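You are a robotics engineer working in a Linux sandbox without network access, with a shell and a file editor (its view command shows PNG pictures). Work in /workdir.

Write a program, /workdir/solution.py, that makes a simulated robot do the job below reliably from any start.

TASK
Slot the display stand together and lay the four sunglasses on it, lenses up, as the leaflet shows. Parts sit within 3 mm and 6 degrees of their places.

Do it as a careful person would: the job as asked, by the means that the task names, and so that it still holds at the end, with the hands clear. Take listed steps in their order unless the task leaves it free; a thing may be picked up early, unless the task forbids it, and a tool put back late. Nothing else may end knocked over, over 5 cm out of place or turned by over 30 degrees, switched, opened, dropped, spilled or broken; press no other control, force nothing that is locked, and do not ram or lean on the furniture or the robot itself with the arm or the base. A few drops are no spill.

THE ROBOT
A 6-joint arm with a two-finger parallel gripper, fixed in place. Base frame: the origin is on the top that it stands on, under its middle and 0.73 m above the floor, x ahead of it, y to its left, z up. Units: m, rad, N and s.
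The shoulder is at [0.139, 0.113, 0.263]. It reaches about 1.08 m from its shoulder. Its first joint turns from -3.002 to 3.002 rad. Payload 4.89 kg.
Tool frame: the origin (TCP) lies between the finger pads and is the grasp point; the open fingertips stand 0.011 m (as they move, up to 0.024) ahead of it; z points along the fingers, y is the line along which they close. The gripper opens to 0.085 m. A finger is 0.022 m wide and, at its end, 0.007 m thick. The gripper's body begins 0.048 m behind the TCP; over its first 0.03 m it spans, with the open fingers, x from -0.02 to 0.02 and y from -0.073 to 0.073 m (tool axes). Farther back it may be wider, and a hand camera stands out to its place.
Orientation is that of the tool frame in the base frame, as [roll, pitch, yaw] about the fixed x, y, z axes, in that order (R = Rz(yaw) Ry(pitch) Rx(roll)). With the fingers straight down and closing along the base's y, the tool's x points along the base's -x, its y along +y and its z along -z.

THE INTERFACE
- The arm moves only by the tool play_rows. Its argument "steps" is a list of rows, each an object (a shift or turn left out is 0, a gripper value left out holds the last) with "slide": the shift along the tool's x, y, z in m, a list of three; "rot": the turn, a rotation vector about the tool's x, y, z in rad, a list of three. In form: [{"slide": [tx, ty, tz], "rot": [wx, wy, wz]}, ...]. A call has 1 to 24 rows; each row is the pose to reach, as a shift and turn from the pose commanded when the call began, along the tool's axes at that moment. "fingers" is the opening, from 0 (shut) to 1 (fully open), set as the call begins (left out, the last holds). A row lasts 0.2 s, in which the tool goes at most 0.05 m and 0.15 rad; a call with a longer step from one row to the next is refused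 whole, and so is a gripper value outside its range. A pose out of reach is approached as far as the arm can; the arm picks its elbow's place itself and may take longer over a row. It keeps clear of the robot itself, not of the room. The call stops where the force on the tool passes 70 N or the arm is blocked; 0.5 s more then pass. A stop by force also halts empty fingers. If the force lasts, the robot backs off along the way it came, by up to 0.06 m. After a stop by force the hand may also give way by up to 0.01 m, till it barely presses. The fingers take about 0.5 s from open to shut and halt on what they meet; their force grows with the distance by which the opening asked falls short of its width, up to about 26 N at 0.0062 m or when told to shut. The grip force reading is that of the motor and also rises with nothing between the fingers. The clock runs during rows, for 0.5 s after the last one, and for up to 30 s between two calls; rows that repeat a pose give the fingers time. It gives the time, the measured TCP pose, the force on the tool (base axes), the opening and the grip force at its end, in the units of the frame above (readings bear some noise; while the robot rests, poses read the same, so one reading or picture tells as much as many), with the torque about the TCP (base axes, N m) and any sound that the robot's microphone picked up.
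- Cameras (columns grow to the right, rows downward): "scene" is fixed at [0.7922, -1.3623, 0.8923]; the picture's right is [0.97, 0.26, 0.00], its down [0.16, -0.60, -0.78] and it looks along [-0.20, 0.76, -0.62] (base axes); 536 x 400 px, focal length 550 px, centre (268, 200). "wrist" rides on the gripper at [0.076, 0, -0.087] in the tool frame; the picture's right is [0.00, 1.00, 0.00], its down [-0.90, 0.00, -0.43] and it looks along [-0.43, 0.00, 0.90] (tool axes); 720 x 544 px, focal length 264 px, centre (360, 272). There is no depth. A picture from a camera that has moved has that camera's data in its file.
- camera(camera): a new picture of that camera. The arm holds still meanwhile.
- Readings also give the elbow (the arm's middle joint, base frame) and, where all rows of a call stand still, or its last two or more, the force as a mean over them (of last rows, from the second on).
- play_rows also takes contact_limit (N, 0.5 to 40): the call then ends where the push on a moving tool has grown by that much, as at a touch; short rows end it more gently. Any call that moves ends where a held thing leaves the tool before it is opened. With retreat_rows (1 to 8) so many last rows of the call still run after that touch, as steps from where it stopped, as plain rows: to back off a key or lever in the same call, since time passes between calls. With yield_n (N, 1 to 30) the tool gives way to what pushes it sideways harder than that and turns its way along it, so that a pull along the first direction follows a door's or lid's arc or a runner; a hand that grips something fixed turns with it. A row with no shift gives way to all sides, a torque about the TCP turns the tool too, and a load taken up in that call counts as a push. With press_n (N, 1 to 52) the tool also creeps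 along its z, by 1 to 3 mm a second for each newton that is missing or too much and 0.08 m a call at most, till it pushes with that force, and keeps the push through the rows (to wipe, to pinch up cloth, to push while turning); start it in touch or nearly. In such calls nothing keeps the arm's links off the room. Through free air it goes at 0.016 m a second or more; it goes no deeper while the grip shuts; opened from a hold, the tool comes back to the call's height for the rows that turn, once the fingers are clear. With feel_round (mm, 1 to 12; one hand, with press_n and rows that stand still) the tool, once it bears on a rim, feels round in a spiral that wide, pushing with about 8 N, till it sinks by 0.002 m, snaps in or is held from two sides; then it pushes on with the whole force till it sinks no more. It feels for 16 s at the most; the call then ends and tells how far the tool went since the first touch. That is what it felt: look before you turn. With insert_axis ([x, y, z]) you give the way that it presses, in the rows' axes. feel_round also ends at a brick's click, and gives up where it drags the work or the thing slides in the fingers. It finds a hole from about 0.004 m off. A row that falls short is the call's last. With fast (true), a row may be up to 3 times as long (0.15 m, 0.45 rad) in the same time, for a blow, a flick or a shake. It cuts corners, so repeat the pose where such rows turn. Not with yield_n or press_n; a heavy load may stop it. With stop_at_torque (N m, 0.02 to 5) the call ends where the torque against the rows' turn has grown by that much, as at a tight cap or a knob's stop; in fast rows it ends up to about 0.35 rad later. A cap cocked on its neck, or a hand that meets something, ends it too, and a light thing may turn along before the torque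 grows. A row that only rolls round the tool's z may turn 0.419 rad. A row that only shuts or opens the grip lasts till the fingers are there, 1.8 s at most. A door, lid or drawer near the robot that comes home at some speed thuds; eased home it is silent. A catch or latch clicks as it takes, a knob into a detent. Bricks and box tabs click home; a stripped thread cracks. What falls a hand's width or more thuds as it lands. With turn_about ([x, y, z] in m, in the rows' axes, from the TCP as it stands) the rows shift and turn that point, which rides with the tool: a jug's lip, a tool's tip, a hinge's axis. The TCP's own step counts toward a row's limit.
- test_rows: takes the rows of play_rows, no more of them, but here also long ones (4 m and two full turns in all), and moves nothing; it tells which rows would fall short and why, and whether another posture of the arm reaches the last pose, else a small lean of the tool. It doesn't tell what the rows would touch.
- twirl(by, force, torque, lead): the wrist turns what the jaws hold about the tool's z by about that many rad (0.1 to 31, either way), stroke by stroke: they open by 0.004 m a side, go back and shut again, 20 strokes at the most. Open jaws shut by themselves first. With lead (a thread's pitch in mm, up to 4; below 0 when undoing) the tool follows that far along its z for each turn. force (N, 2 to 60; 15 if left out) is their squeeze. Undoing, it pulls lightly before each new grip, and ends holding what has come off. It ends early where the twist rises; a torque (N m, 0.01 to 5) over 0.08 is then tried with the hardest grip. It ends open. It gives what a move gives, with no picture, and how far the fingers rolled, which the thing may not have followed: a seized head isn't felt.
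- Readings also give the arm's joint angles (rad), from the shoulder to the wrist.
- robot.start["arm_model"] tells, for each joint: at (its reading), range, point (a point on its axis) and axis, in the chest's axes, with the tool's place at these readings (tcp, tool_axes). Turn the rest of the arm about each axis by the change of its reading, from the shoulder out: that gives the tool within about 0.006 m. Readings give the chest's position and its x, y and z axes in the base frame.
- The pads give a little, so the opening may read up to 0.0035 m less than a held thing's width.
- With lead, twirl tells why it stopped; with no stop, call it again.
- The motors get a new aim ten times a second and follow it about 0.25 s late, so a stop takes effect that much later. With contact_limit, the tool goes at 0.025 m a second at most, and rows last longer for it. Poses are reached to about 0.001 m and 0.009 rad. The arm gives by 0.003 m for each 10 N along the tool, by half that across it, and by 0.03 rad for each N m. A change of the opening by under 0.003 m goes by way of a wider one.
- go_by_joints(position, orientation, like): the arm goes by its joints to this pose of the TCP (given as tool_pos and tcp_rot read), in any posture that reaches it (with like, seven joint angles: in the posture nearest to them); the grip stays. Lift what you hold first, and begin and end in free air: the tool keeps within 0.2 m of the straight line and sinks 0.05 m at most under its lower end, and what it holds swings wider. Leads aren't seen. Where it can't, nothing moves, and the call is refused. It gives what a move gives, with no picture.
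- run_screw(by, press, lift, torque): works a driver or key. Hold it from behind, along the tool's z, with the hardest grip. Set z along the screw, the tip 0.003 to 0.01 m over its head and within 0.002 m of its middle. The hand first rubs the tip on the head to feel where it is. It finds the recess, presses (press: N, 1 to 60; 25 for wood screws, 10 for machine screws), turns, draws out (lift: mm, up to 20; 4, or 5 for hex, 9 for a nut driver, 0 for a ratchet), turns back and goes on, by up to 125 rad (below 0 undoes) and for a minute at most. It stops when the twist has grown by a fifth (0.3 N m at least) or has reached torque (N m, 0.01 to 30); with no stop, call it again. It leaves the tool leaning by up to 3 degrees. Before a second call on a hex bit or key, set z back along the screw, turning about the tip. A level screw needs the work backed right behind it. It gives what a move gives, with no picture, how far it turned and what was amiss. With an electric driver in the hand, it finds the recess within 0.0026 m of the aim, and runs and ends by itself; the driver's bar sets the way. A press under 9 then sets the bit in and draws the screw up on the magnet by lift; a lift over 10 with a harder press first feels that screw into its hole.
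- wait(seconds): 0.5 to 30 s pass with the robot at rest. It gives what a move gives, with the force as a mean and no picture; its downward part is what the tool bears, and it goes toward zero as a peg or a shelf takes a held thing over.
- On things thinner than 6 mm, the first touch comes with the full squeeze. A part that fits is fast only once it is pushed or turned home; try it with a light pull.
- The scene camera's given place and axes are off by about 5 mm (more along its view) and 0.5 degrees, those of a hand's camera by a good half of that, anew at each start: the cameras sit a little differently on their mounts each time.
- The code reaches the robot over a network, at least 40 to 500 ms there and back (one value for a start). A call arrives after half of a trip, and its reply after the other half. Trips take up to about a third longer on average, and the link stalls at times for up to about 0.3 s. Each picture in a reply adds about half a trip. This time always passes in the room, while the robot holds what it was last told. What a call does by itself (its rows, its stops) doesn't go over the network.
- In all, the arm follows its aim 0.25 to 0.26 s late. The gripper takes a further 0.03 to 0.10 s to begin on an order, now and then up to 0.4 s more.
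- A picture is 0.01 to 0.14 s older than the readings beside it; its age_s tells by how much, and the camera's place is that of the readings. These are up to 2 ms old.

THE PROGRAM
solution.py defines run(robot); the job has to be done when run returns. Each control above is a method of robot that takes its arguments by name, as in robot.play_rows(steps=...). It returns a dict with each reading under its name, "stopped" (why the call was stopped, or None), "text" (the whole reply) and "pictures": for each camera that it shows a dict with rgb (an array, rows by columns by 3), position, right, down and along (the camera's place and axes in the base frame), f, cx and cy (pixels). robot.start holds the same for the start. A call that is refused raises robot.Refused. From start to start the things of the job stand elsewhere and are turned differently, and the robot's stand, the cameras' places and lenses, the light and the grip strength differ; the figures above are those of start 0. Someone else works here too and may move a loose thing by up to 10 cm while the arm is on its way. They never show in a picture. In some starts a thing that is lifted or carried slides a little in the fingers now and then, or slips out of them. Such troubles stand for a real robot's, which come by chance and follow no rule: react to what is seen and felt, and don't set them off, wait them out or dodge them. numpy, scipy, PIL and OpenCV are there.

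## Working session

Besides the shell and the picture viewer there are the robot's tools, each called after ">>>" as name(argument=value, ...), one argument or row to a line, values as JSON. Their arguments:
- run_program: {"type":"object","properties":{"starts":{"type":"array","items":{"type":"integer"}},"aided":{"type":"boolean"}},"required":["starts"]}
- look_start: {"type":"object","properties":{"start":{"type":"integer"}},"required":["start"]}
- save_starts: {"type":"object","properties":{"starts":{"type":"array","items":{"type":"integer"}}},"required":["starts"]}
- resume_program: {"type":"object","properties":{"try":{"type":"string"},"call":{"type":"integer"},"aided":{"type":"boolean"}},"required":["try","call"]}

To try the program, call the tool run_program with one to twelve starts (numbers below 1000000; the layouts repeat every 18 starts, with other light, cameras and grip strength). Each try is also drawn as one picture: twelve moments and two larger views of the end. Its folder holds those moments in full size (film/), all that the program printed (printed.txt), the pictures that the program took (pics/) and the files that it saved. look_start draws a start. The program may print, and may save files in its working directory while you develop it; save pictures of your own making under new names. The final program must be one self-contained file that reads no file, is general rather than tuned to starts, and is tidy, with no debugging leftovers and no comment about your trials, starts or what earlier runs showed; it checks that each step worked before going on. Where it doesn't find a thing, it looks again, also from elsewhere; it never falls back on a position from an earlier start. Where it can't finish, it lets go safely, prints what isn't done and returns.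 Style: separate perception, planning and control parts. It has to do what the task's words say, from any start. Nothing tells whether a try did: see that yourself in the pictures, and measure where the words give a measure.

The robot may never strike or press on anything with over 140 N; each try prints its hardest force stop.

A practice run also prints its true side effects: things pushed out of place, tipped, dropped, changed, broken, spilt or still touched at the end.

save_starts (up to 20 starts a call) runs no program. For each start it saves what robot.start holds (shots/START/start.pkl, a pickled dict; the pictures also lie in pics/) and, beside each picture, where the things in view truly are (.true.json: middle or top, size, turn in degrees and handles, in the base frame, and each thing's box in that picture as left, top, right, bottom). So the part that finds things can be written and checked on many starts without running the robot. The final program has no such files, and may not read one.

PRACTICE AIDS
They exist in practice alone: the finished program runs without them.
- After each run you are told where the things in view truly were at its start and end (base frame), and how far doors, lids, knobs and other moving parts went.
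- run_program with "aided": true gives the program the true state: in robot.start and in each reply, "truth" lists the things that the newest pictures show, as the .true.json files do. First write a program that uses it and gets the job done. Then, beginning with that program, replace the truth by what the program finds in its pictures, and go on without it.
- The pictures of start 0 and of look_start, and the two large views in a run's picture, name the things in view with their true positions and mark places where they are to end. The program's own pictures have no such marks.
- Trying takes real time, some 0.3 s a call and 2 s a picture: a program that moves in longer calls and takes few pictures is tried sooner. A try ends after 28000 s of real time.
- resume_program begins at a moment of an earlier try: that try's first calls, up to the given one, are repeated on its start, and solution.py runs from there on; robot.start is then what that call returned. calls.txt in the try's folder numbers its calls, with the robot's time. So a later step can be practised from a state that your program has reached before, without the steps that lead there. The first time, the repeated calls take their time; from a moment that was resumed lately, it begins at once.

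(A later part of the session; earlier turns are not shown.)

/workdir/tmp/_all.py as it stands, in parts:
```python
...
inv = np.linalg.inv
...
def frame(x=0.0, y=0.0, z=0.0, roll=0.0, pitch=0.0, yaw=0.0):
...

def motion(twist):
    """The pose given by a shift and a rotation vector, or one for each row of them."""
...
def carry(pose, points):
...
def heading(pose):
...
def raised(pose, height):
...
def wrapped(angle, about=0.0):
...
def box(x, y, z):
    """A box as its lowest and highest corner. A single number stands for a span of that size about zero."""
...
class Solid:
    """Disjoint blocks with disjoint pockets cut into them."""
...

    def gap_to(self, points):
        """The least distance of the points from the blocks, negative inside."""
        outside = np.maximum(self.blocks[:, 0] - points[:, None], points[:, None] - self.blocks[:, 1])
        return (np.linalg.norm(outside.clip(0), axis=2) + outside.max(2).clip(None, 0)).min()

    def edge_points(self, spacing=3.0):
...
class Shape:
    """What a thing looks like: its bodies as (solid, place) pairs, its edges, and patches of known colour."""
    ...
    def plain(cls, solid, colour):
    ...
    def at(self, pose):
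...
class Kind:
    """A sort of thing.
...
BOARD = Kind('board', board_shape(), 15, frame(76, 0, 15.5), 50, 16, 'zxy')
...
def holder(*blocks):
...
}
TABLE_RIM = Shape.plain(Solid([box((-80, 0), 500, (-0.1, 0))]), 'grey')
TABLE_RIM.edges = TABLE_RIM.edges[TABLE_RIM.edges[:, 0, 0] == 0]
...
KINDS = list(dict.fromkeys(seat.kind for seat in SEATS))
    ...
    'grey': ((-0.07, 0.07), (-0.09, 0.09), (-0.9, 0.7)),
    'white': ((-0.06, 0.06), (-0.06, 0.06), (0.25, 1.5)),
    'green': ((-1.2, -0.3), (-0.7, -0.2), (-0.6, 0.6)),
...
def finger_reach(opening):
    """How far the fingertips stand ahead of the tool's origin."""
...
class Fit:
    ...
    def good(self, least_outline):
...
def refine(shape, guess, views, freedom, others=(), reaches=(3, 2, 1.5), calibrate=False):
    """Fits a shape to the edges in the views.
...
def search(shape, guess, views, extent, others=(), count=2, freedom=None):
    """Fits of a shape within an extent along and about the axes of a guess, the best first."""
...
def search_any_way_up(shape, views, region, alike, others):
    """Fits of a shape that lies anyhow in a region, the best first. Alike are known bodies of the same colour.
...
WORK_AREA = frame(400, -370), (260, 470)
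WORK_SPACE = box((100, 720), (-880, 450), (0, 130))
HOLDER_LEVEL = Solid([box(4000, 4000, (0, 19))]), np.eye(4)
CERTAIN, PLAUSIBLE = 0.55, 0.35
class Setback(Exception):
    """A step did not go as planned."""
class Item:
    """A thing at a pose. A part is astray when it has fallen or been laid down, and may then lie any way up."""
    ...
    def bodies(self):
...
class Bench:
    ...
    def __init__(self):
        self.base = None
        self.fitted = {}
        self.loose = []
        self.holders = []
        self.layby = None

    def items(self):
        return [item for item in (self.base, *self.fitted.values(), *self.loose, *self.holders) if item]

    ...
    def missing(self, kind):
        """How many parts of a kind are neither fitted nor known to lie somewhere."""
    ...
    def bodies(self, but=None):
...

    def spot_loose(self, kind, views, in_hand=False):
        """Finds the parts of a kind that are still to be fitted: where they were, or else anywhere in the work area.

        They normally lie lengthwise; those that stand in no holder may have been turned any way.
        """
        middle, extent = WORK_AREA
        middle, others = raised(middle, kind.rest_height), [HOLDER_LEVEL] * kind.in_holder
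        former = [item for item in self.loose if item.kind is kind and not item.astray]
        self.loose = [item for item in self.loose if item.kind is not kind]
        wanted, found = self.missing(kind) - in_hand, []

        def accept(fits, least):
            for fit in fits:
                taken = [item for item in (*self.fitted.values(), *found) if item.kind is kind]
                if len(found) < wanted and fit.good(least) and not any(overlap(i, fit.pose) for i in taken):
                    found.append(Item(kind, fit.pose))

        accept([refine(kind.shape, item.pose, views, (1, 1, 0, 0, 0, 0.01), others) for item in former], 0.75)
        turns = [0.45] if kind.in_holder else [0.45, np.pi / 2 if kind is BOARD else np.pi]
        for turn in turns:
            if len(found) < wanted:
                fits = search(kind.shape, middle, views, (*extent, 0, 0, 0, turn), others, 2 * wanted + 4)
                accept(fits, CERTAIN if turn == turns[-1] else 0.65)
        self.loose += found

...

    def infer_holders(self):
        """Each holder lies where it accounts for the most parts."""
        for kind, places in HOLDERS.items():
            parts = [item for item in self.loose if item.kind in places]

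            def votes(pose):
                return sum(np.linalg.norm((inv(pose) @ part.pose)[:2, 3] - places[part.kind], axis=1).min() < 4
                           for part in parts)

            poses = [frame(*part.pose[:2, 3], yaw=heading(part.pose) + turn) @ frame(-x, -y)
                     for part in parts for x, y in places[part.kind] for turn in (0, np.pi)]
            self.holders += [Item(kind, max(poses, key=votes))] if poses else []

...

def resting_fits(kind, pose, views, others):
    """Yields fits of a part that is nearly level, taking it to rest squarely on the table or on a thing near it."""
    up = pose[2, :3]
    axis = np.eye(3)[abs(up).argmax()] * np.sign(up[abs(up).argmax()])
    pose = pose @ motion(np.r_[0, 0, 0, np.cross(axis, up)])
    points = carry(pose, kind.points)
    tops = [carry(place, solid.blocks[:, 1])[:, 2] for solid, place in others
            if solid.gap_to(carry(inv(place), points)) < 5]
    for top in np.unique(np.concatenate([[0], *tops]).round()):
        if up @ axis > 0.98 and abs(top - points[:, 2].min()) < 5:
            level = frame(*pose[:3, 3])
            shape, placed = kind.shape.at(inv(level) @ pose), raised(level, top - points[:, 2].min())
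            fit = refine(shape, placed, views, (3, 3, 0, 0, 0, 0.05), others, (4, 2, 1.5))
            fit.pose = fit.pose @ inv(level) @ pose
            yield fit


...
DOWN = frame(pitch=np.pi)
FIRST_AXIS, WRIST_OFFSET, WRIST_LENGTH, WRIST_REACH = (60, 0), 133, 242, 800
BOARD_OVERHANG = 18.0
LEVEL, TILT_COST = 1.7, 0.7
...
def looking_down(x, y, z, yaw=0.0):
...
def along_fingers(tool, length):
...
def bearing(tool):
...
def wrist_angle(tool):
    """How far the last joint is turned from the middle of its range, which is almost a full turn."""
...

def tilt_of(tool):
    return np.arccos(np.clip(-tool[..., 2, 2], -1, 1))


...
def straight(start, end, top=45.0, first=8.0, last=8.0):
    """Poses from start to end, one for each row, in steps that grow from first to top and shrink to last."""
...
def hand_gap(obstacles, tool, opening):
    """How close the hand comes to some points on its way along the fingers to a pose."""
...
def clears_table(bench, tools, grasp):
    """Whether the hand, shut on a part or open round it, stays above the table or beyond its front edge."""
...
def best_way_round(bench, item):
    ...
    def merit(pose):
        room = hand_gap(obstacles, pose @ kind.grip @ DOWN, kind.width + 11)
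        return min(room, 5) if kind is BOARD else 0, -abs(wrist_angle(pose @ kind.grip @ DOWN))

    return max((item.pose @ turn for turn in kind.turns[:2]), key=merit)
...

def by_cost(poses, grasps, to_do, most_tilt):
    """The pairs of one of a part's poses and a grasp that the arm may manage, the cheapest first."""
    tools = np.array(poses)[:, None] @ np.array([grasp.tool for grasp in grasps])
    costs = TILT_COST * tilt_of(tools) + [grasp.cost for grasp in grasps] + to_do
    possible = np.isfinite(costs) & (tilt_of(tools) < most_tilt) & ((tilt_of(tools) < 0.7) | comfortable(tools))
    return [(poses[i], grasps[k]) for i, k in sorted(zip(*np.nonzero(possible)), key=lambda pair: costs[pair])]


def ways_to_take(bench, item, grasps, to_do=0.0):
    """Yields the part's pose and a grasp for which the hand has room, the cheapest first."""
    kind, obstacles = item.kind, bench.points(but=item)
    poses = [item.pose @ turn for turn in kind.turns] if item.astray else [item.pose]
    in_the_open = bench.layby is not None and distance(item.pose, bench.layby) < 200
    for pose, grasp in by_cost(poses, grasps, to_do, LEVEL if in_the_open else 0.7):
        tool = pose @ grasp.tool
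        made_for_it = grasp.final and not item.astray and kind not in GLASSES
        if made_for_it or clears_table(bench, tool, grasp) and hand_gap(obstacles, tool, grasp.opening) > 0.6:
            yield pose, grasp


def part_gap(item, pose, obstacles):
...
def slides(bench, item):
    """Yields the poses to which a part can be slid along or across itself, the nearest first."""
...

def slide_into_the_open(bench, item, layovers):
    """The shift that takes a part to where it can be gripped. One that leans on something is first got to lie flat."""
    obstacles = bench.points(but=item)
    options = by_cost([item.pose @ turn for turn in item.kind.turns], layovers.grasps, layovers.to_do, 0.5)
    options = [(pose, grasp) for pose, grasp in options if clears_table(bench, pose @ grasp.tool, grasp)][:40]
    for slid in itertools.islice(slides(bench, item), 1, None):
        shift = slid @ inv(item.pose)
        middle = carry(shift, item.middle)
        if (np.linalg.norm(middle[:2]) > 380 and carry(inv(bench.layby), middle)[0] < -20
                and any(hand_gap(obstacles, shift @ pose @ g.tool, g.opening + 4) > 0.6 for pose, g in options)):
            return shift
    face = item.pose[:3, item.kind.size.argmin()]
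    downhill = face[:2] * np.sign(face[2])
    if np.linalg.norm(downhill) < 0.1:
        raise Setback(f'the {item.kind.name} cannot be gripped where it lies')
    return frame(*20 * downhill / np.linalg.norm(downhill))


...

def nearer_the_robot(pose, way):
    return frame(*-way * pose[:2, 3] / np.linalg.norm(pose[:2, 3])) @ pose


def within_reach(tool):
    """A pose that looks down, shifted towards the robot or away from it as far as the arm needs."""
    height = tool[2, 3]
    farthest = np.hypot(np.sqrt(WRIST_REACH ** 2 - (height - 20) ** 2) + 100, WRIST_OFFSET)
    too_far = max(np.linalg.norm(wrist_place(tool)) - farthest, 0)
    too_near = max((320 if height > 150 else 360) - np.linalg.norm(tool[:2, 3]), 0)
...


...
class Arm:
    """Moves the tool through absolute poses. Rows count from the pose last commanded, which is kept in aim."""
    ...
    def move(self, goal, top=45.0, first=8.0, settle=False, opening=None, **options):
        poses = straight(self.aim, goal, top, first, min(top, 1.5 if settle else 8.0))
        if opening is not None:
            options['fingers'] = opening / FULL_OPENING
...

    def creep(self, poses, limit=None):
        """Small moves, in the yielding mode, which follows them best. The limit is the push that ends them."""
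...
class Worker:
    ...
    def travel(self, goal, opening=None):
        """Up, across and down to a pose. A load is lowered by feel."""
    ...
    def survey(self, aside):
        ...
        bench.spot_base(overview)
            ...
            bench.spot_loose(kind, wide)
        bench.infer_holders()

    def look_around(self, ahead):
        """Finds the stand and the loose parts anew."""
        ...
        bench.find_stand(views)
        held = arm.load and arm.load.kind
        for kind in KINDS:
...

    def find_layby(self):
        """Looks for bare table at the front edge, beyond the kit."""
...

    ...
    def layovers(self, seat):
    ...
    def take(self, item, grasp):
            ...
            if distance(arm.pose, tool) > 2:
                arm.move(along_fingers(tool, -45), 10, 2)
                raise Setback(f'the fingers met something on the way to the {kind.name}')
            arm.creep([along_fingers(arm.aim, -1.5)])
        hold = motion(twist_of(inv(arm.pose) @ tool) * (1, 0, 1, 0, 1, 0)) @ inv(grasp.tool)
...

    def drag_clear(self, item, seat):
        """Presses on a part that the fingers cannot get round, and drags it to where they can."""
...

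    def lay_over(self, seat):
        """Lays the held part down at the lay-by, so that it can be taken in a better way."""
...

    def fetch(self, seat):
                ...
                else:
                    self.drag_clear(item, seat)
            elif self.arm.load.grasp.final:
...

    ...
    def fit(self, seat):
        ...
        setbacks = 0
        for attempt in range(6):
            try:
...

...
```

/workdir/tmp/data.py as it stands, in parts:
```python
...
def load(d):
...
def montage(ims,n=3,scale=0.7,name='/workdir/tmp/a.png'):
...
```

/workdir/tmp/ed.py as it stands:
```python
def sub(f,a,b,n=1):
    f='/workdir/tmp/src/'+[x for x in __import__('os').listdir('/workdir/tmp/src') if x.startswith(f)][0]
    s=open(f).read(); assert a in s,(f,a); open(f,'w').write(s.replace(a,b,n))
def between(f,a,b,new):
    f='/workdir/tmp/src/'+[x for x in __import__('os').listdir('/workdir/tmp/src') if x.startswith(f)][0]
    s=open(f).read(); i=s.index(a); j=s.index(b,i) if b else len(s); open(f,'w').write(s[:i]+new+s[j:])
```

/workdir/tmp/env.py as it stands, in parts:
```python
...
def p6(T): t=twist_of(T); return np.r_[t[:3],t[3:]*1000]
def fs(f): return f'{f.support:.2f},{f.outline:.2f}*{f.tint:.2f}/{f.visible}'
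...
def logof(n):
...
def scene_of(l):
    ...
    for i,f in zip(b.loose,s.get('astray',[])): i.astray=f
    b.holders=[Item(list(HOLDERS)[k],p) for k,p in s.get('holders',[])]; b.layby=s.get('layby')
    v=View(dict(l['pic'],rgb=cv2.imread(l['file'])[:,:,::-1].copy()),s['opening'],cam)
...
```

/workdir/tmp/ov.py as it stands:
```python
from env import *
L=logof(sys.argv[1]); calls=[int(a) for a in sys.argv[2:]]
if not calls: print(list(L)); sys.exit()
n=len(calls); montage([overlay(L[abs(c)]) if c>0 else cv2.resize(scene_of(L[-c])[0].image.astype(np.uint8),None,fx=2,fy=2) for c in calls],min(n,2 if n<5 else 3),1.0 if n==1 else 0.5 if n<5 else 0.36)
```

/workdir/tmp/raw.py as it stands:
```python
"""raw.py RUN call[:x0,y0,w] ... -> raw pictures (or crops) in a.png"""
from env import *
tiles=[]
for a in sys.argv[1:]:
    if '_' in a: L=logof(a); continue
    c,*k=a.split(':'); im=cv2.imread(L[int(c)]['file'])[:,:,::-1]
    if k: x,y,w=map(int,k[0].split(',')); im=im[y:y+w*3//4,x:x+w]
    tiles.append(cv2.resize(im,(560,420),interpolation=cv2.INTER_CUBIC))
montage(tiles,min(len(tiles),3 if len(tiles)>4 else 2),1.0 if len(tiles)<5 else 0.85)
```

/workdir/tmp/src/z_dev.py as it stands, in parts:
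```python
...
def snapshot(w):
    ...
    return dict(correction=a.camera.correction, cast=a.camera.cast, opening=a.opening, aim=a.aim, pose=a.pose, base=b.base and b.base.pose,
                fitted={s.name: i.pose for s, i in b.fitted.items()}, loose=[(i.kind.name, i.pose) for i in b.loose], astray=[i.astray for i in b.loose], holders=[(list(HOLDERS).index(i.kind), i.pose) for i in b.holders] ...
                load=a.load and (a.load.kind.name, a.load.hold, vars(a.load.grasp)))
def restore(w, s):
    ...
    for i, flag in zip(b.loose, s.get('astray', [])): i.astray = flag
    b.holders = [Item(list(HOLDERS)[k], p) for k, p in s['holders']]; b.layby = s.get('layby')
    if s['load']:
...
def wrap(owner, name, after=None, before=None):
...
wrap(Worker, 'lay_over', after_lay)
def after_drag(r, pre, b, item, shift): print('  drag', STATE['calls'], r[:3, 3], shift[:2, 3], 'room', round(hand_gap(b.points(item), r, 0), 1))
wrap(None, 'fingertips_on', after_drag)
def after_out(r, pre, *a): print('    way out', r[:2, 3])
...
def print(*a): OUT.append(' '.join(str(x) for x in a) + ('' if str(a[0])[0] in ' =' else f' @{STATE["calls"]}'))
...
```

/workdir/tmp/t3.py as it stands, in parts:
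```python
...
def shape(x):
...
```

```bash
cd /workdir/tmp; python3 - <<'E'
from env import *
for r,a in (('034_start54',190),('032_start46',173),('034_start60',180),('034_start61',180)):
    L=logof(r)
    for c in L:
        if a<c<a+14: P=L[c]['state']['pose']; print(r,c,P[:3,3],round(heading(P@DOWN),2),round(bearing(P),2))
L=logof('034_start54'); c=[k for k in L]; print(c[:8])
ims=[cv2.imread(glob.glob(f'/workdir/shots/{s}/pics/*scene*.png')[0])[:,:,::-1] for s in (0,10,4,15)]
montage(ims+[cv2.resize(cv2.imread(L[k]['file'])[:,:,::-1],(536,400)) for k in (c[0],c[4])],3,1.0)
E
sed -n 192,199p ../runs/034_start54/calls.txt
```

```text
034_start54 194 [ 261.  -514.6  100.7] 3.09 -1.44
034_start54 203 [ 510.6 -474.8  111.2] -1.6 -1.02
032_start46 177 [ 215.6 -531.4  100.9] -3.14 -1.53
034_start60 181 [ 231.2 -442.7  154. ] -1.49 -1.49
034_start60 192 [ 304.1 -470.7  178.9] -1.49 -1.34
034_start61 183 [ 265.4 -571.6  100.5] 3.13 -1.45
034_start61 192 [ 491.4 -522.3  109.7] -1.52 -1.08
[3, 6, 8, 10, 12, 14, 16, 25]
192 406.4 s play_rows
193 408.6 s play_rows
194 408.6 s camera
195 409.6 s test_rows
196 411.5 s play_rows
197 414.2 s play_rows
198 415.9 s play_rows
199 417.5 s play_rows
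```

View /workdir/tmp/a.png

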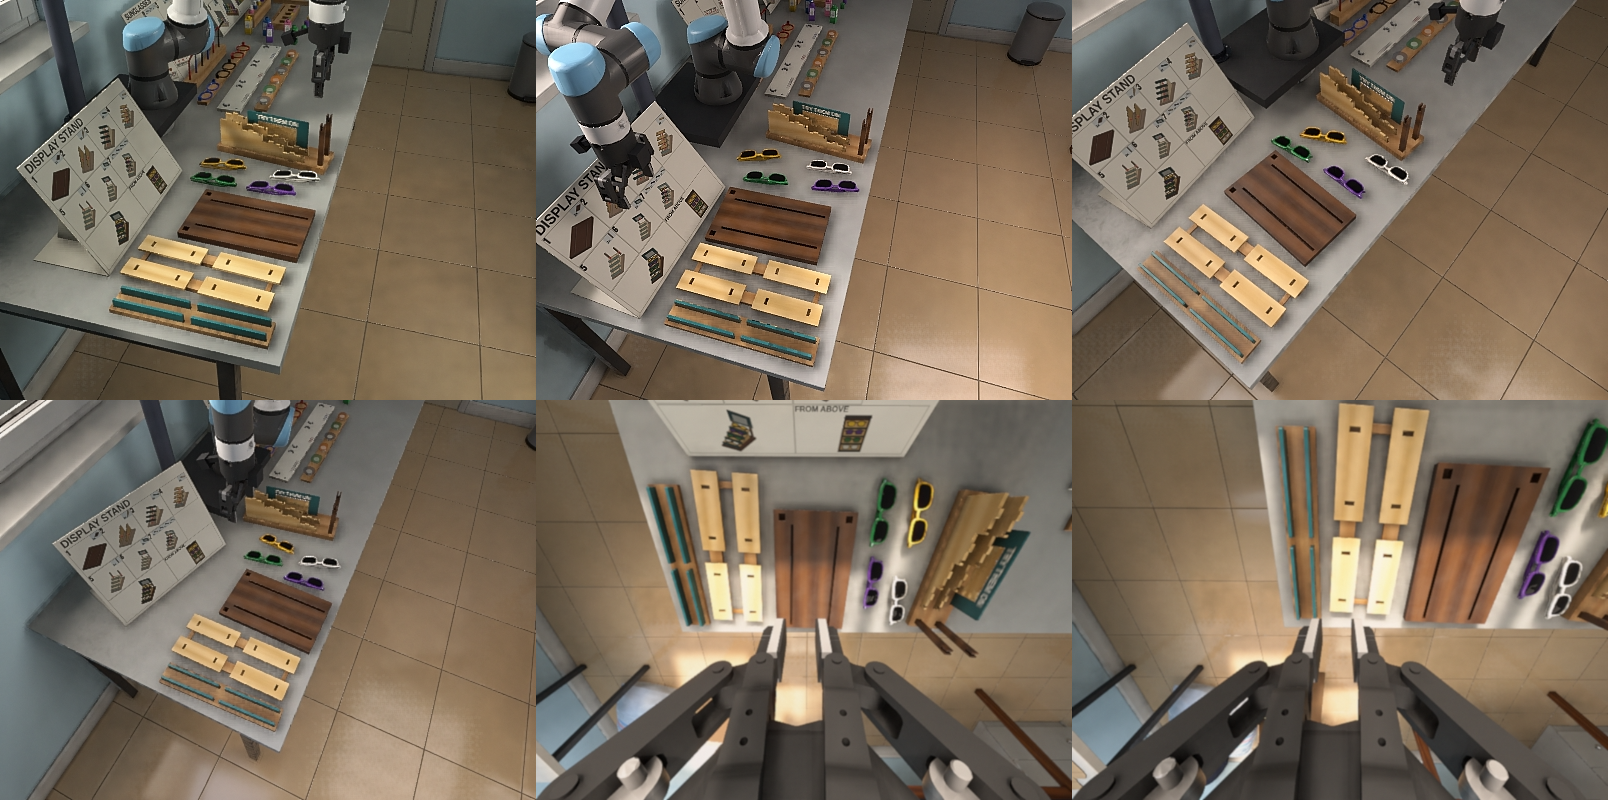

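```bash
cd /workdir/tmp; python3 - <<'E'
from env import *
ims=[]
for s in (0,4,10,15):
    f=glob.glob(f'/workdir/shots/{s}/pics/*scene*.png')[0]; im=cv2.imread(f)[:,:,::-1]
    ims.append(cv2.resize(im[:320,:260],None,fx=2,fy=2,interpolation=cv2.INTER_CUBIC))
montage(ims,4,1.0)
E
```

```text
(no output)
```

View /workdir/tmp/a.png

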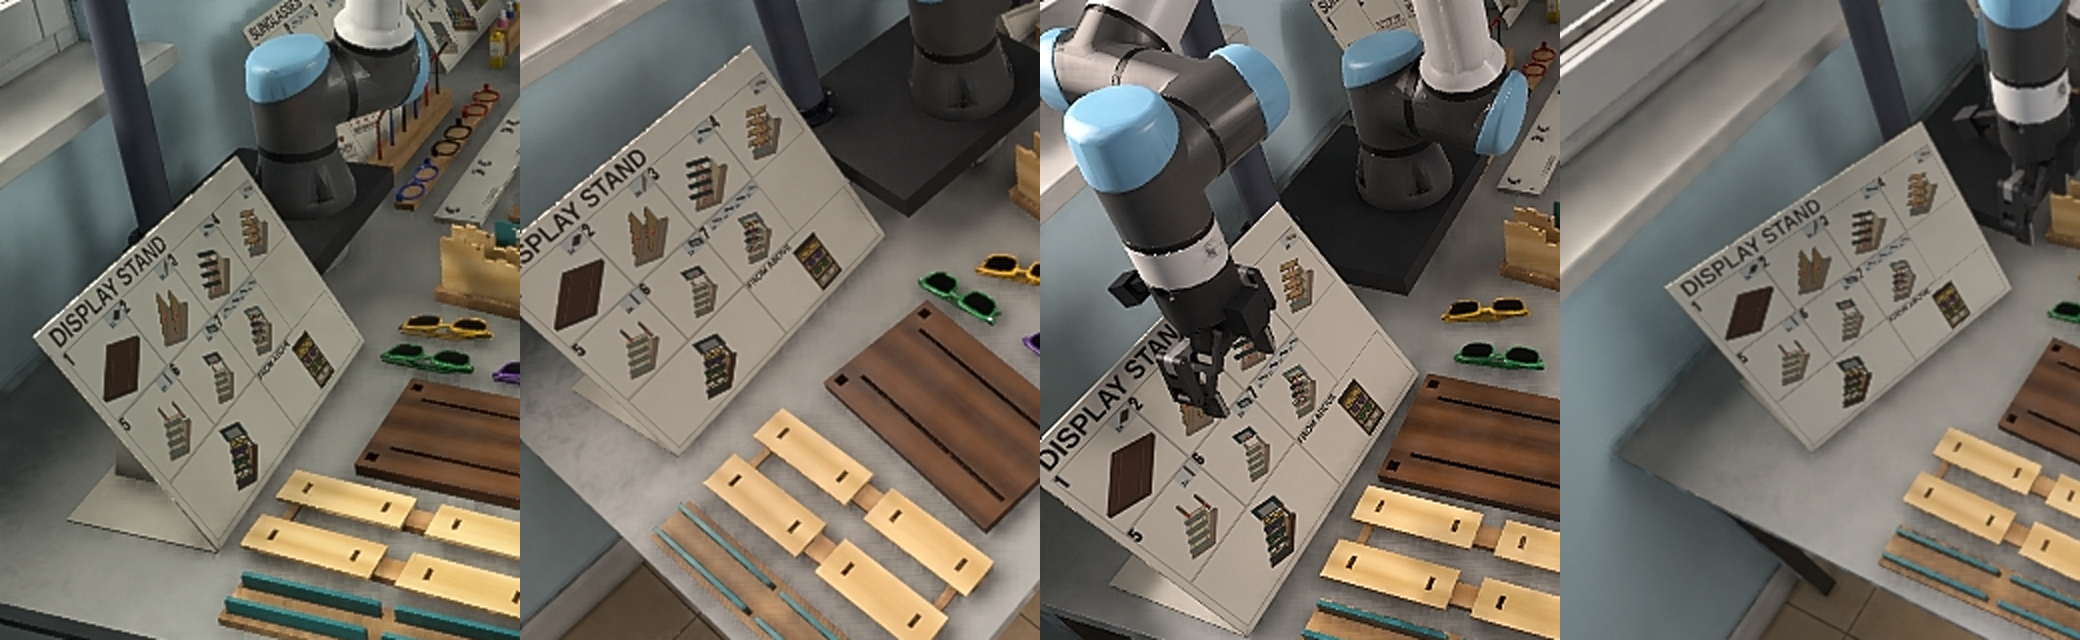

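```bash
cd /workdir/tmp; python3 - <<'E'
from env import *
def ray(s,u,v):
    j=json.load(open([f for f in glob.glob(f'/workdir/shots/{s}/pics/*scene.json')][0])); off={0:0,4:520,10:1040,15:1560}[s]
    u=(u-off)/2; v=v/2
    g=lambda *ks:[np.array(j[k]) for k in ks if k in j][0]
    d=g('along')+g('right')*(u-g('cx'))/g('f')+g('down')*(v-g('cy'))/g('f'); return 1000*g('position'),d
def ground(s,u,v,z=0): o,d=ray(s,u,v); return o+d*(z-o[2])/d[2]
for s,bl,br,tr in ((0,(217,550),(362,340),(235,160)),(4,(680,455),(885,235),(750,46)),(10,(1245,637),(1415,375),(1277,202)),(15,(1812,450),(2010,287),(1920,122))):
    a,b=ground(s,*bl),ground(s,*br); n=(b-a)/np.linalg.norm(b-a); o,d=ray(s,*tr); t=o+d*((b-o)@n)/(d@n)
    print(s,a,b,np.linalg.norm(b-a),t,np.linalg.norm(t-b),np.degrees(np.arcsin(t[2]/np.linalg.norm(t-b))))
for z in (60,80,100): print(z,ground(4,805,108,z),ground(0,150,240,z))
for s,p in ((0,(108,0)),(4,(778,0)),(15,(1860,0))): print([ground(s,*p,z).round() for z in (150,200,250,300)])
E
```

```text
0 [ 231.47 -632.16    0.  ] [ 236.15 -215.94    0.  ] 416.25444959594097 [  88.51 -214.28  254.29] 294.05166762467724 59.85927444802589
4 [ 148.88 -637.57    0.  ] [  94.56 -216.5     0.  ] 424.55671457548715 [ -60.75 -236.53  260.05] 303.5581254408868 58.94328698037153
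10 [ 154.53 -726.65    0.  ] [ 182.52 -310.13    0.  ] 417.4618603487374 [  42.39 -300.72  267.25] 301.8999535581728 62.277709120279184
15 [  39.08 -659.12    0.  ] [ 158.87 -251.      0.  ] 425.34079484033407 [  12.54 -208.04  261.43] 302.6615434894561 59.74236545797103
60 [-135.74 -140.78   60.  ] [-126.35 -135.45   60.  ]
80 [-114.36 -153.92   80.  ] [-104.28 -164.93   80.  ]
100 [ -92.98 -167.05  100.  ] [ -82.21 -194.41  100.  ]
[array([-595.,  547.,  150.]), array([-502.,  419.,  200.]), array([-408.,  290.,  250.]), array([-315.,  161.,  300.])]
[array([-250.,  -60.,  150.]), array([-183., -101.,  200.]), array([-117., -143.,  250.]), array([ -51., -184.,  300.])]
[array([-403.,  181.,  150.]), array([-339.,  112.,  200.]), array([-274.,   44.,  250.]), array([-209.,  -25.,  300.])]
```

```bash
cd /workdir/tmp; cat > e14.py <<'E'
def experiment(robot):
    arm = Arm(robot)
    for y, z in ((150, 330), (50, 330), (-20, 300), (-90, 300), (0, 250)):
        arm.move(looking_down(500, y, z))
        for x in range(420, 240, -8):
            try: arm.move(looking_down(x, y, z), 20, 20)
            except Setback as e: print('stop', e)
            r = STATE['reply']
            if 'leant' in r['text'] or 'blocked' in r['text'] or 'out of reach' in r['text']: break
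        print('end', x, y, z, r['elbow'], [l for l in r['text'].split('\n') if 'leant' in l or 'reach' in l])
        arm.move(looking_down(500, y, z))
E
python3 build.py e14.py
```

```text
(no output)
```

>>> run_program(
  starts=[49,58],
  aided=true,
)

```text
start 49: the program ran to its end; ended at 77 s after 72 calls; force stops 0; side effects: none; picture: runs/044_start49/film.png
truly, at the start (base frame, m): stand base middle [0.414, -0.426, 0.009], turned 86.0 degrees; stepped cheek middle [0.303, -0.149, 0.057], turned 92.0 degrees; forked post middle [0.476, -0.134, 0.075], turned 92.0 degrees; stepped cheek middle [0.302, -0.113, 0.057], turned 92.0 degrees; forked post middle [0.474, -0.078, 0.075], turned 92.0 degrees; mirror sign middle [0.318, -0.075, 0.054], turned -178.0 degrees; front rail middle [0.511, -0.759, 0.018], turned -178.0 degrees; shelf board middle [0.54, -0.651, 0.015], turned -179.0 degrees; white sunglasses middle [0.552, -0.221, 0.013], turned 180.0 degrees; front rail middle [0.339, -0.764, 0.018], turned -178.0 degrees; shelf board middle [0.354, -0.654, 0.015], turned -179.0 degrees; green sunglasses middle [0.358, -0.284, 0.013], turned 175.0 degrees; front rail middle [0.51, -0.723, 0.018], turned -178.0 degrees; shelf board middle [0.538, -0.571, 0.015], turned -179.0 degrees; purple sunglasses middle [0.541, -0.287, 0.013], turned 179.0 degrees; front rail middle [0.338, -0.728, 0.018], turned -178.0 degrees
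truly, at the end (base frame, m): stand base middle [0.414, -0.426, 0.009], turned 86.0 degrees; stepped cheek middle [0.303, -0.149, 0.057], turned 92.0 degrees; forked post middle [0.476, -0.134, 0.075], turned 92.0 degrees; stepped cheek middle [0.302, -0.113, 0.057], turned 92.0 degrees; forked post middle [0.474, -0.078, 0.075], turned 92.0 degrees; mirror sign middle [0.318, -0.075, 0.054], turned -178.0 degrees; front rail middle [0.511, -0.759, 0.018], turned -178.0 degrees; shelf board middle [0.54, -0.651, 0.015], turned -179.0 degrees; white sunglasses middle [0.552, -0.221, 0.013], turned 180.0 degrees; front rail middle [0.339, -0.764, 0.018], turned -178.0 degrees; shelf board middle [0.354, -0.654, 0.015], turned -179.0 degrees; green sunglasses middle [0.358, -0.284, 0.013], turned 175.0 degrees; front rail middle [0.51, -0.723, 0.018], turned -178.0 degrees; shelf board middle [0.538, -0.571, 0.015], turned -179.0 degrees; purple sunglasses middle [0.541, -0.287, 0.013], turned 179.0 degrees; front rail middle [0.338, -0.728, 0.018], turned -178.0 degrees
stop the arm was held up @10
end 356 150 330 [-0.1049, -0.0016, 0.6558] ['the upper arm leant on something, up to 86 N'] @10
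end 372 50 330 [-0.1293, 0.0583, 0.6386] ['the forearm leant on something, up to 37 N'] @19
end 340 -20 300 [-0.1358, 0.133, 0.6148] ['the forearm leant on something, up to 53 N'] @32
end 244 -90 300 [-0.0638, 0.3153, 0.5211] [] @57
stop the arm was held up @71
end 332 0 250 [-0.1223, 0.1047, 0.6331] ['the forearm leant on something, up to 83 N'] @71
end calls 72 clock 77.2 cpu 1 @72

start 58: the program ran to its end; ended at 34 s after 32 calls; force stops 0; side effects: none; picture: runs/044_start58/film.png
truly, at the start (base frame, m): stand base middle [0.375, -0.38, 0.009], turned 86.0 degrees; stepped cheek middle [0.331, -0.058, 0.057], turned 85.0 degrees; forked post middle [0.504, -0.066, 0.075], turned 85.0 degrees; stepped cheek middle [0.334, -0.022, 0.057], turned 85.0 degrees; forked post middle [0.509, -0.01, 0.075], turned 85.0 degrees; mirror sign middle [0.355, 0.014, 0.054], turned 175.0 degrees; front rail middle [0.47, -0.715, 0.018], turned -179.0 degrees; shelf board middle [0.476, -0.612, 0.015], turned -178.0 degrees; white sunglasses middle [0.508, -0.135, 0.013], turned 178.0 degrees; front rail middle [0.298, -0.718, 0.018], turned -179.0 degrees; shelf board middle [0.29, -0.619, 0.015], turned -178.0 degrees; green sunglasses middle [0.264, -0.243, 0.013], turned -178.0 degrees; front rail middle [0.47, -0.679, 0.018], turned -179.0 degrees; shelf board middle [0.473, -0.532, 0.015], turned -178.0 degrees; purple sunglasses middle [0.443, -0.237, 0.013], turned 175.0 degrees; front rail middle [0.298, -0.682, 0.018], turned -179.0 degrees
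truly, at the end (base frame, m): stand base middle [0.375, -0.38, 0.009], turned 86.0 degrees; stepped cheek middle [0.331, -0.058, 0.057], turned 85.0 degrees; forked post middle [0.504, -0.066, 0.075], turned 85.0 degrees; stepped cheek middle [0.334, -0.022, 0.057], turned 85.0 degrees; forked post middle [0.509, -0.01, 0.075], turned 85.0 degrees; mirror sign middle [0.355, 0.014, 0.054], turned 175.0 degrees; front rail middle [0.47, -0.715, 0.018], turned -179.0 degrees; shelf board middle [0.476, -0.612, 0.015], turned -178.0 degrees; white sunglasses middle [0.508, -0.135, 0.013], turned 178.0 degrees; front rail middle [0.298, -0.718, 0.018], turned -179.0 degrees; shelf board middle [0.29, -0.619, 0.015], turned -178.0 degrees; green sunglasses middle [0.264, -0.243, 0.013], turned -178.0 degrees; front rail middle [0.47, -0.679, 0.018], turned -179.0 degrees; shelf board middle [0.473, -0.532, 0.015], turned -178.0 degrees; purple sunglasses middle [0.443, -0.237, 0.013], turned 175.0 degrees; front rail middle [0.298, -0.682, 0.018], turned -179.0 degrees
stop the arm was held up @16
end 308 150 330 [-0.1644, -0.0054, 0.6221] ['the upper arm leant on something, up to 109 N'] @16
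end 324 50 330 [-0.1788, 0.0928, 0.6019] ['the forearm leant on something, up to 61 N'] @31
SETBACK the arm was held up @32
end calls 32 clock 33.9 cpu 1 @32
```

```bash
cd /workdir/tmp
python3 - <<'E'
from ed import *
sub('a_','''    def gap_to(self, points):
        """The least distance of the points from the blocks, negative inside."""
        outside = np.maximum(self.blocks[:, 0] - points[:, None], points[:, None] - self.blocks[:, 1])
        return (np.linalg.norm(outside.clip(0), axis=2) + outside.max(2).clip(None, 0)).min()
''','''    def gaps(self, points):
        """The distance of each point from the blocks, negative inside."""
        points = points[..., None, :]
        outside = np.maximum(self.blocks[:, 0] - points, points - self.blocks[:, 1])
        return (np.linalg.norm(outside.clip(0), axis=-1) + outside.max(-1).clip(None, 0)).min(-1)

    def gap_to(self, points):
        return self.gaps(points).min()
''')
sub('a_','''TABLE_RIM = Shape''','''LEAFLET = Kind('leaflet', Shape.plain(Solid([box((-1, 0), 420, (0, 297))]), 'paper').at(frame(pitch=-np.pi / 6)))
TABLE_RIM = Shape''')
sub('b_',"""    'white': (""","""    'paper': ((-0.1, 0.12), (-0.14, 0.1), (-0.8, 1.5)),
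    'white': (""")
sub('c_','''        self.holders = []
''','''        self.holders = []
        self.leaflet = None
''')
sub('c_','(self.base, *self.fitted.values(), *self.loose, *self.holders) if item]','(self.base, *self.fitted.values(), *self.loose, *self.holders, self.leaflet) if item]')
between('c_','    def spot_loose(','    def infer_holders(','''    def is_new(self, kind, pose):
        """Whether a part at a pose would be another than those of its kind that are known."""
        return not any((abs((inv(item.pose) @ pose)[:3, 3]) < 0.8 * kind.size + 10).all()
                       for item in self.items() if item.kind is kind)

    def upright_fits(self, kind, views, turn):
        """Fits of parts that wait the right way up anywhere in the work area, turned from lengthwise by up to so much."""
        middle, extent = WORK_AREA
        return search(kind.shape, raised(middle, kind.rest_height), views, (*extent, 0, 0, 0, turn),
                      [HOLDER_LEVEL] * kind.in_holder, 2 * self.missing(kind) + 4)

    def spot_loose(self, kind, views):
        """Finds the parts of a kind as they are laid out: lengthwise, or turned any way if they stand in no holder."""
        for turn, least in [(0.45, CERTAIN)] if kind.in_holder else [(0.45, 0.65), (np.pi, CERTAIN)]:
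            for fit in self.upright_fits(kind, views, turn) if self.missing(kind) else []:
                if self.missing(kind) and fit.good(least) and self.is_new(kind, fit.pose):
                    self.loose.append(Item(kind, fit.pose))

    def confirm_loose(self, views):
        """Forgets the loose parts that are not plainly where they were waiting."""
        former, self.loose = [item for item in self.loose if not item.astray], []
        for item in former:
            kind = item.kind
            fit = refine(kind.shape, item.pose, views, (1, 1, 0, 0, 0, 0.01), [HOLDER_LEVEL] * kind.in_holder)
            if fit.good(0.75):
                self.loose.append(Item(kind, fit.pose))

    def spot_missing(self, kind, views):
        """Looks for one more part of a kind, which may lie anywhere and any way up; tells whether it was found."""
        colour = next(iter(kind.shape.patches))
        alike = [body for item in self.items() if colour in item.kind.shape.patches for body in item.bodies]
        fallen = search_any_way_up(kind.shape, views, WORK_SPACE, alike, self.bodies())[0]
        upright = [fit for fit in self.upright_fits(kind, views, 0.45 if kind.in_holder else np.pi)
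                   if self.is_new(kind, fit.pose)]
        fit = max([fallen, *upright], key=lambda fit: fit.score - 0.05 * (fit is fallen))
        if fit.good(CERTAIN):
            self.loose.append(Item(kind, fit.pose, astray=fit is fallen))
        return fit.good(CERTAIN)

    def spot_leaflet(self, views):
        fits = search(LEAFLET.shape, frame(160, -460), views, (140, 160, 0, 0, 0, 0.45), self.bodies(), 4)
        if fits and fits[0].good(CERTAIN):
            self.leaflet = Item(LEAFLET, fits[0].pose)

''')
between('c_','def resting_fits(',None,'''def squared(kind, pose, axis):
    """A part's pose, tipped about its middle till one of its axes is vertical."""
    up, middle = pose[2, :3], frame(*kind.middle)
    turn = np.cross(np.eye(3)[axis] * np.sign(up[axis]), up)
    return pose @ middle @ motion(np.r_[0, 0, 0, turn / np.sinc(np.arccos(min(abs(up[axis]), 1)) / np.pi)]) @ inv(middle)


def resting_fits(kind, pose, views, others):
    """Yields fits of a part that is nearly level, taking it to rest squarely on the table or on a thing near it."""
    up = abs(pose[2, :3])
    pose = squared(kind, pose, up.argmax())
    points, level = carry(pose, kind.points), frame(*pose[:3, 3])
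    tops = [carry(place, solid.blocks[:, 1])[:, 2] for solid, place in others
            if solid.gap_to(carry(inv(place), points)) < 5]
    for drop in np.unique(np.concatenate([[0], *tops]).round()) - points[:, 2].min():
        if up.max() > 0.98 and abs(drop) < 5:
            fit = refine(kind.shape.at(inv(level) @ pose), raised(level, drop), views, (3, 3, 0, 0, 0, 0.05), others)
            fit.pose = fit.pose @ inv(level) @ pose
            yield fit
''')
sub('d_','''def tilt_of(tool):''','''def forearm_end(tool):
    """About where the forearm carries the wrist."""
    cos, sin = np.cos(bearing(tool)), np.sin(bearing(tool))
    aside = np.stack([WRIST_OFFSET * sin - WRIST_SET * cos, -WRIST_OFFSET * cos - WRIST_SET * sin, 0 * cos], -1)
    return along_fingers(tool, -WRIST_LENGTH)[..., :3, 3] + aside


def clear_of_wall(tool):
    """A pose, shifted away from the robot as far as keeps the elbow from swinging back into the wall."""
    for _ in range(100):
        x, y, z = forearm_end(tool) - (*FIRST_AXIS, SHOULDER_HEIGHT)
        stretch, angle = np.linalg.norm((x, y, z)), bearing(tool)
        bend = np.arccos(min((UPPER_ARM ** 2 + stretch ** 2 - FOREARM ** 2) / (2 * UPPER_ARM * stretch), 1))
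        elbow = UPPER_ARM * np.cos(np.arctan2(z, np.hypot(x, y)) + bend)
        if elbow * np.cos(angle) - WRIST_OFFSET * max(np.sin(angle), 0) > -ELBOW_ROOM:
            break
        tool = nearer_the_robot(tool, -2)
    return tool


def crowding(bench, tool):
    """A cost for bringing the forearm close to the leaflet."""
    if bench.leaflet is None:
        return 0.0
    (solid, place), = bench.leaflet.bodies
    return (70 - solid.gaps(carry(inv(place), forearm_end(tool)))).clip(0) / 10


def tilt_of(tool):''')
sub('d_','FIRST_AXIS, WRIST_OFFSET, WRIST_LENGTH, WRIST_REACH = (60, 0), 133, 242, 800','''FIRST_AXIS, SHOULDER_HEIGHT, UPPER_ARM, FOREARM, ELBOW_ROOM = (60, 0), 263, 425, 392, 150
WRIST_OFFSET, WRIST_SET, WRIST_LENGTH, WRIST_REACH = 133, 100, 242, 800''')
sub('d_','np.hypot(np.sqrt(WRIST_REACH ** 2 - (height - 20) ** 2) + 100, WRIST_OFFSET)','np.hypot(np.sqrt(WRIST_REACH ** 2 - (height - 20) ** 2) + WRIST_SET, WRIST_OFFSET)')
sub('d_','''        room = hand_gap(obstacles, pose @ kind.grip @ DOWN, kind.width + 11)
        return min(room, 5) if kind is BOARD else 0, -abs(wrist_angle(pose @ kind.grip @ DOWN))
''','''        tool = pose @ kind.grip @ DOWN
        room = min(hand_gap(obstacles, tool, kind.width + 11), 5) - 3 * crowding(bench, tool)
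        return room if kind is BOARD else 0, -abs(wrist_angle(tool))
''')
sub('d_','def by_cost(poses, grasps','def by_cost(bench, poses, grasps')
sub('d_','costs = TILT_COST * tilt_of(tools) + [grasp.cost for grasp in grasps] + to_do','costs = TILT_COST * tilt_of(tools) + crowding(bench, tools) + [grasp.cost for grasp in grasps] + to_do')
sub('d_','in by_cost(poses, grasps','in by_cost(bench, poses, grasps')
between('d_','def slide_into_the_open(','def nearer_the_robot(','''def shifts_into_the_open(bench, item, layovers):
    """Yields shifts after which a part can be gripped, if it then lies flat; at last one that only gets it flat."""
    kind, obstacles = item.kind, bench.points(but=item)
    flat = squared(kind, item.pose, kind.size.argmin())
    flat = raised(flat, max(item.points[:, 2].min(), 0) - carry(flat, kind.points)[:, 2].min())
    options = by_cost(bench, [flat @ turn for turn in kind.turns], layovers.grasps, layovers.to_do, 0.5)
    options = [(pose @ grasp.tool, grasp) for pose, grasp in options if clears_table(bench, pose @ grasp.tool, grasp)]
    for slid in itertools.islice(slides(bench, item), 1, None):
        shift = slid @ inv(item.pose)
        middle = carry(shift, item.middle)
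        if (np.linalg.norm(middle[:2]) > 380 and carry(inv(bench.layby), middle)[0] < -20
                and part_gap(item, shift @ flat, obstacles) > -1.5
                and any(hand_gap(obstacles, shift @ tool, grasp.opening + 4) > 0.6 for tool, grasp in options[:40])):
            yield shift
    face = item.pose[:3, kind.size.argmin()]
    downhill = face[:2] * np.sign(face[2])
    if np.linalg.norm(downhill) > 0.1:
        yield frame(*20 * downhill / np.linalg.norm(downhill))


def push_for(bench, item, layovers):
    """The pose of the shut fingers behind a part that they cannot get round, and the shift by which they push it."""
    def behind(depth, aside, turn):
        lane = points[abs(points[:, 1] - aside) < 8]
        tip = max(lane[lane[:, 0] < lane[:, 0].min() + 4, 2].max() - depth, 1.2)
        back = lane[lane[:, 2] > tip, 0].min(initial=0) - PUSH_GAP - (11 if turn % 2 == 0 else 7.5)
        return course @ looking_down(back, aside, tip + finger_reach(0), turn * np.pi / 2)

    obstacles, tried = bench.points(but=item), []
    for shift in shifts_into_the_open(bench, item, layovers):
        course = frame(*item.middle[:2], yaw=np.arctan2(shift[1, 3], shift[0, 3]))
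        if all(abs(wrapped(heading(course) - angle)) > 0.02 for angle in tried):
            tried.append(heading(course))
            points = carry(inv(course), item.points)
            for tool in itertools.starmap(behind, itertools.product((10, 6, 4, 2), (0, 3, -3, 6, -6, 9, -9), range(4))):
                way = straight(tool, shift @ tool, 20, 20, 20)
                if abs(wrist_angle(tool)) < 2.4 and all(hand_gap(obstacles, pose, 0) > 0.8 for pose in [tool, *way]):
                    return tool, shift
    raise Setback(f'the {item.kind.name} cannot be gripped where it lies')


''')
sub('d_','BOARD_OVERHANG = 18.0','BOARD_OVERHANG, PUSH_GAP = 18.0, 3.0')
between('e_','    def drag_clear(','    def lay_over(','''    def push_clear(self, item, seat):
        """Pushes a part that the fingers cannot get round to where they can."""
        arm = self.arm
        start, shift = push_for(self.bench, item, self.layovers(seat))
        self.travel(raised(start, 30), 0)
        if arm.move(start, 4, settle=True, contact_limit=3):
            arm.creep([raised(arm.aim, 1.5)])
        begin, course = arm.aim, shift[:2, 3] / np.linalg.norm(shift[:2, 3])
        arm.move(frame(*PUSH_GAP * course) @ shift @ begin, 4, 2, contact_limit=4)
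        item.pose = frame(*(arm.aim - begin)[:2, 3] - PUSH_GAP * course) @ item.pose
        arm.move(raised(frame(*-2 * course) @ arm.aim, 40), 10, 2)

''')
sub('e_','self.drag_clear(item, seat)','self.push_clear(item, seat)')
sub('e_','''        poses = straight(self.aim, goal, top, first, min(top, 1.5 if settle else 8.0))
''','''        way = [clear_of_wall(pose) for pose in straight(self.aim, goal, top, first, min(top, 1.5 if settle else 8.0))]
        poses = [pose for a, b in zip([self.aim, *way], way) for pose in straight(a, b, 48, 48, 48)]
''')
sub('e_','''        bench.infer_holders()
''','''        bench.infer_holders()
        bench.spot_leaflet(wide)
''')
between('e_','''        held = arm.load and arm.load.kind''','    def find_layby(','''        bench.confirm_loose(views)
        for kind in KINDS:
            held = arm.load is not None and arm.load.kind is kind
            while bench.missing(kind) > held and bench.spot_missing(kind, views):
                pass

''')
sub('e_','''                arm.move(along_fingers(tool, -45), 10, 2)
                raise Setback(f'the fingers met''','''                arm.move(along_fingers(tool, -45), 10, 2)
                item.astray = True
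                raise Setback(f'the fingers met''')
sub('e_','for attempt in range(6):','for attempt in range(9):')
sub('z_',"""def after_drag(r, pre, b, item, shift): print('  drag', STATE['calls'], r[:3, 3], shift[:2, 3], 'room', round(hand_gap(b.points(item), r, 0), 1))
wrap(None, 'fingertips_on', after_drag)""","""def after_drag(r, pre, b, item, lo): print('  shove', STATE['calls'], r[0][:3, 3], r[1][:2, 3], 'room', round(hand_gap(b.points(item), r[0], 0), 1))
wrap(None, 'push_for', after_drag)
def after_leaflet(r, pre, b, v): print('  leaflet', b.leaflet and p6(b.leaflet.pose))
wrap(Bench, 'spot_leaflet', after_leaflet)""")
sub('z_',"layby=b.layby,","layby=b.layby, leaflet=b.leaflet and b.leaflet.pose,")
sub('z_',"b.layby = s.get('layby')","b.layby = s.get('layby'); b.leaflet = None if s.get('leaflet') is None else Item(LEAFLET, s['leaflet'])")
E
sed -i "s/b.layby=s.get('layby')/b.layby=s.get('layby'); b.leaflet=None if s.get('leaflet') is None else Item(LEAFLET,s['leaflet'])/" env.py
cat > t2.py <<'E'
from env import *
import os
seen=set(); tiles=[]
for d in sorted(glob.glob('/workdir/runs/03[24]_start*')):
    n=os.path.basename(d); L=logof(n); C=list(L)
    l=L[[c for c in C if c>20][0]]; v,b,_=scene_of(l); b.infer_holders()
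    wide=[scene_of(dict(L[c],state=dict(l['state'],opening=20)))[0] for c in (C[0],C[4],C[5])]
    t=time.time(); fits=search(LEAFLET.shape, frame(160, -460), wide, (140, 160, 0, 0, 0, 0.45), b.bodies(), 4)
    b.spot_leaflet(wide)
    print(n,int(n[-2:])%18,[fs(f) for f in fits[:3]],p6(fits[0].pose)[[0,1,5]].round(),round(time.time()-t,1))
E
python3 t2.py
```

```text
032_start46 10 ['0.54,0.44*0.97/246', '0.37,0.29*0.97/399', '0.30,0.26*0.84/346'] [ 218. -513.   40.] 3.5
032_start47 11 ['0.60,0.51*0.45/587', '0.36,0.30*0.75/360', '0.53,0.44*0.46/551'] [ 307. -371.  226.] 3.8
032_start48 12 ['0.33,0.28*0.75/474', '0.26,0.22*0.84/425', '0.23,0.20*0.91/387'] [ 308. -464. -371.] 3.3
032_start49 13 ['0.41,0.31*0.90/562', '0.36,0.29*0.90/500', '0.33,0.26*0.97/484'] [ 262. -371. -223.] 3.1
032_start50 14 ['0.84,0.81*0.94/502', '0.82,0.79*0.95/502', '0.45,0.39*0.87/435'] [ 222. -484.   17.] 3.2
032_start51 15 ['0.41,0.37*0.73/410', '0.39,0.35*0.73/404', '0.32,0.27*0.92/374'] [ 307. -404.  334.] 3.0
032_start52 16 ['0.33,0.27*0.93/242', '0.33,0.26*0.94/252', '0.32,0.24*0.99/449'] [ 286. -514.   13.] 3.2
032_start53 17 ['0.49,0.35*0.97/480', '0.44,0.31*0.97/489', '0.33,0.26*0.97/501'] [ 304. -491.  -99.] 3.1
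034_start47 11 ['0.54,0.46*0.45/600', '0.51,0.43*0.46/585', '0.44,0.35*0.51/475'] [ 308. -371.  224.] 3.9
034_start50 14 ['0.86,0.83*0.94/503', '0.65,0.64*0.94/499', '0.45,0.35*0.96/492'] [ 222. -493.   17.] 3.1
034_start54 0 ['0.80,0.80*0.96/205', '0.84,0.75*0.97/207', '0.55,0.50*0.98/223'] [ 228. -412.   -4.] 2.7
034_start55 1 ['0.58,0.45*0.97/454', '0.53,0.40*0.95/479', '0.50,0.39*0.88/503'] [ 293. -511.  -38.] 3.1
034_start56 2 ['0.92,0.90*0.96/456', '0.63,0.56*0.95/451', '0.34,0.28*0.99/348'] [ 223. -416.  -48.] 2.9
034_start57 3 ['0.33,0.29*0.97/306', '0.30,0.26*0.95/305', '0.29,0.24*0.98/321'] [ 246. -425.   35.] 3.2
034_start58 4 ['0.32,0.27*0.96/253', '0.33,0.25*0.96/269', '0.42,0.36*0.62/455'] [ 222. -437.  -62.] 3.2
034_start59 5 ['0.30,0.24*0.94/454', '0.28,0.23*0.92/449', '0.29,0.22*0.88/417'] [ 297. -426. -184.] 2.9
034_start60 6 ['0.40,0.31*0.50/593', '0.34,0.27*0.54/537', '0.45,0.35*0.41/507'] [ 286. -392.  308.] 4.4
034_start61 7 ['0.42,0.32*0.90/427', '0.41,0.31*0.89/453', '0.40,0.32*0.85/431'] [ 298. -409.  -73.] 3.2
```

```bash
cd /workdir/tmp; sed -i 's/for c in (C\[0\],C\[4\],C\[5\])/for c in (C[1],C[2])/; /b.spot_leaflet(wide)/d' t2.py; python3 t2.py; python3 raw.py 034_start57 6 8; python3 ov.py 034_start57 | cut -c1-60
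```

```text
032_start46 10 ['1.00,0.96*0.95/176', '0.80,0.79*0.94/175', '0.72,0.67*0.95/49'] [ 167. -522.  -72.] 1.0
032_start47 11 ['0.43,0.42*0.83/142', '0.50,0.45*0.67/210', '0.36,0.34*0.86/124'] [ 262. -549. -150.] 1.0
032_start48 12 ['0.92,0.91*0.88/143', '0.88,0.87*0.89/141', '0.45,0.37*0.84/153'] [ 172. -613.  154.] 1.0
032_start49 13 ['0.91,0.90*0.95/156', '0.90,0.90*0.95/155', '0.45,0.40*0.79/139'] [ 216. -600.  104.] 0.9
032_start50 14 ['0.51,0.44*0.95/122', '0.47,0.43*0.94/136', '0.48,0.41*0.87/128'] [ 245. -485.  155.] 0.9
032_start51 15 ['0.34,0.33*0.87/150', '0.33,0.32*0.86/133', '0.31,0.30*0.91/134'] [ 309. -589. -203.] 0.8
032_start52 16 ['0.43,0.35*0.97/70', '0.43,0.35*0.96/87', '0.33,0.28*0.95/240'] [ 278. -527. -111.] 0.8
032_start53 17 ['0.38,0.30*0.95/281', '0.37,0.29*0.96/295', '0.38,0.29*0.90/136'] [ 235. -502. -442.] 0.7
034_start47 11 ['0.43,0.42*0.87/118', '0.43,0.42*0.82/137', '0.39,0.38*0.85/137'] [ 235. -550. -144.] 1.0
034_start50 14 ['0.57,0.50*0.94/123', '0.48,0.43*0.94/139', '0.46,0.43*0.82/196'] [ 245. -486.  144.] 0.9
034_start54 0 ['0.47,0.41*0.95/77', '0.47,0.39*0.96/80', '0.29,0.25*0.92/205'] [ 252. -537.  238.] 0.7
034_start55 1 ['0.58,0.54*0.94/143', '0.57,0.52*0.94/137', '0.48,0.40*0.91/206'] [ 219. -622.   49.] 0.8
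034_start56 2 ['0.59,0.53*0.95/121', '0.57,0.54*0.92/156', '0.55,0.50*0.90/153'] [ 275. -419.  -12.] 0.8
034_start57 3 ['0.39,0.35*0.73/154', '0.35,0.31*0.75/147', '0.26,0.20*0.91/130'] [ 287. -596. -168.] 0.9
034_start58 4 ['0.48,0.44*0.81/161', '0.47,0.43*0.81/161', '0.43,0.34*0.94/90'] [ 258. -531. -296.] 1.0
034_start59 5 ['0.52,0.49*0.94/108', '0.36,0.30*0.90/123', '0.25,0.22*0.95/90'] [ 308. -523.   69.] 0.8
034_start60 6 ['0.48,0.47*0.88/140', '0.45,0.41*0.88/146', '0.45,0.40*0.87/134'] [ 180. -591. -147.] 1.3
034_start61 7 ['0.56,0.56*0.95/111', '0.28,0.27*0.96/55', '0.27,0.25*0.94/90'] [ 295. -505.   46.] 0.7
[3, 6, 8, 10, 12, 14, 16, 26, 28, 30, 32, 42, 66, 68, 79, 93
```

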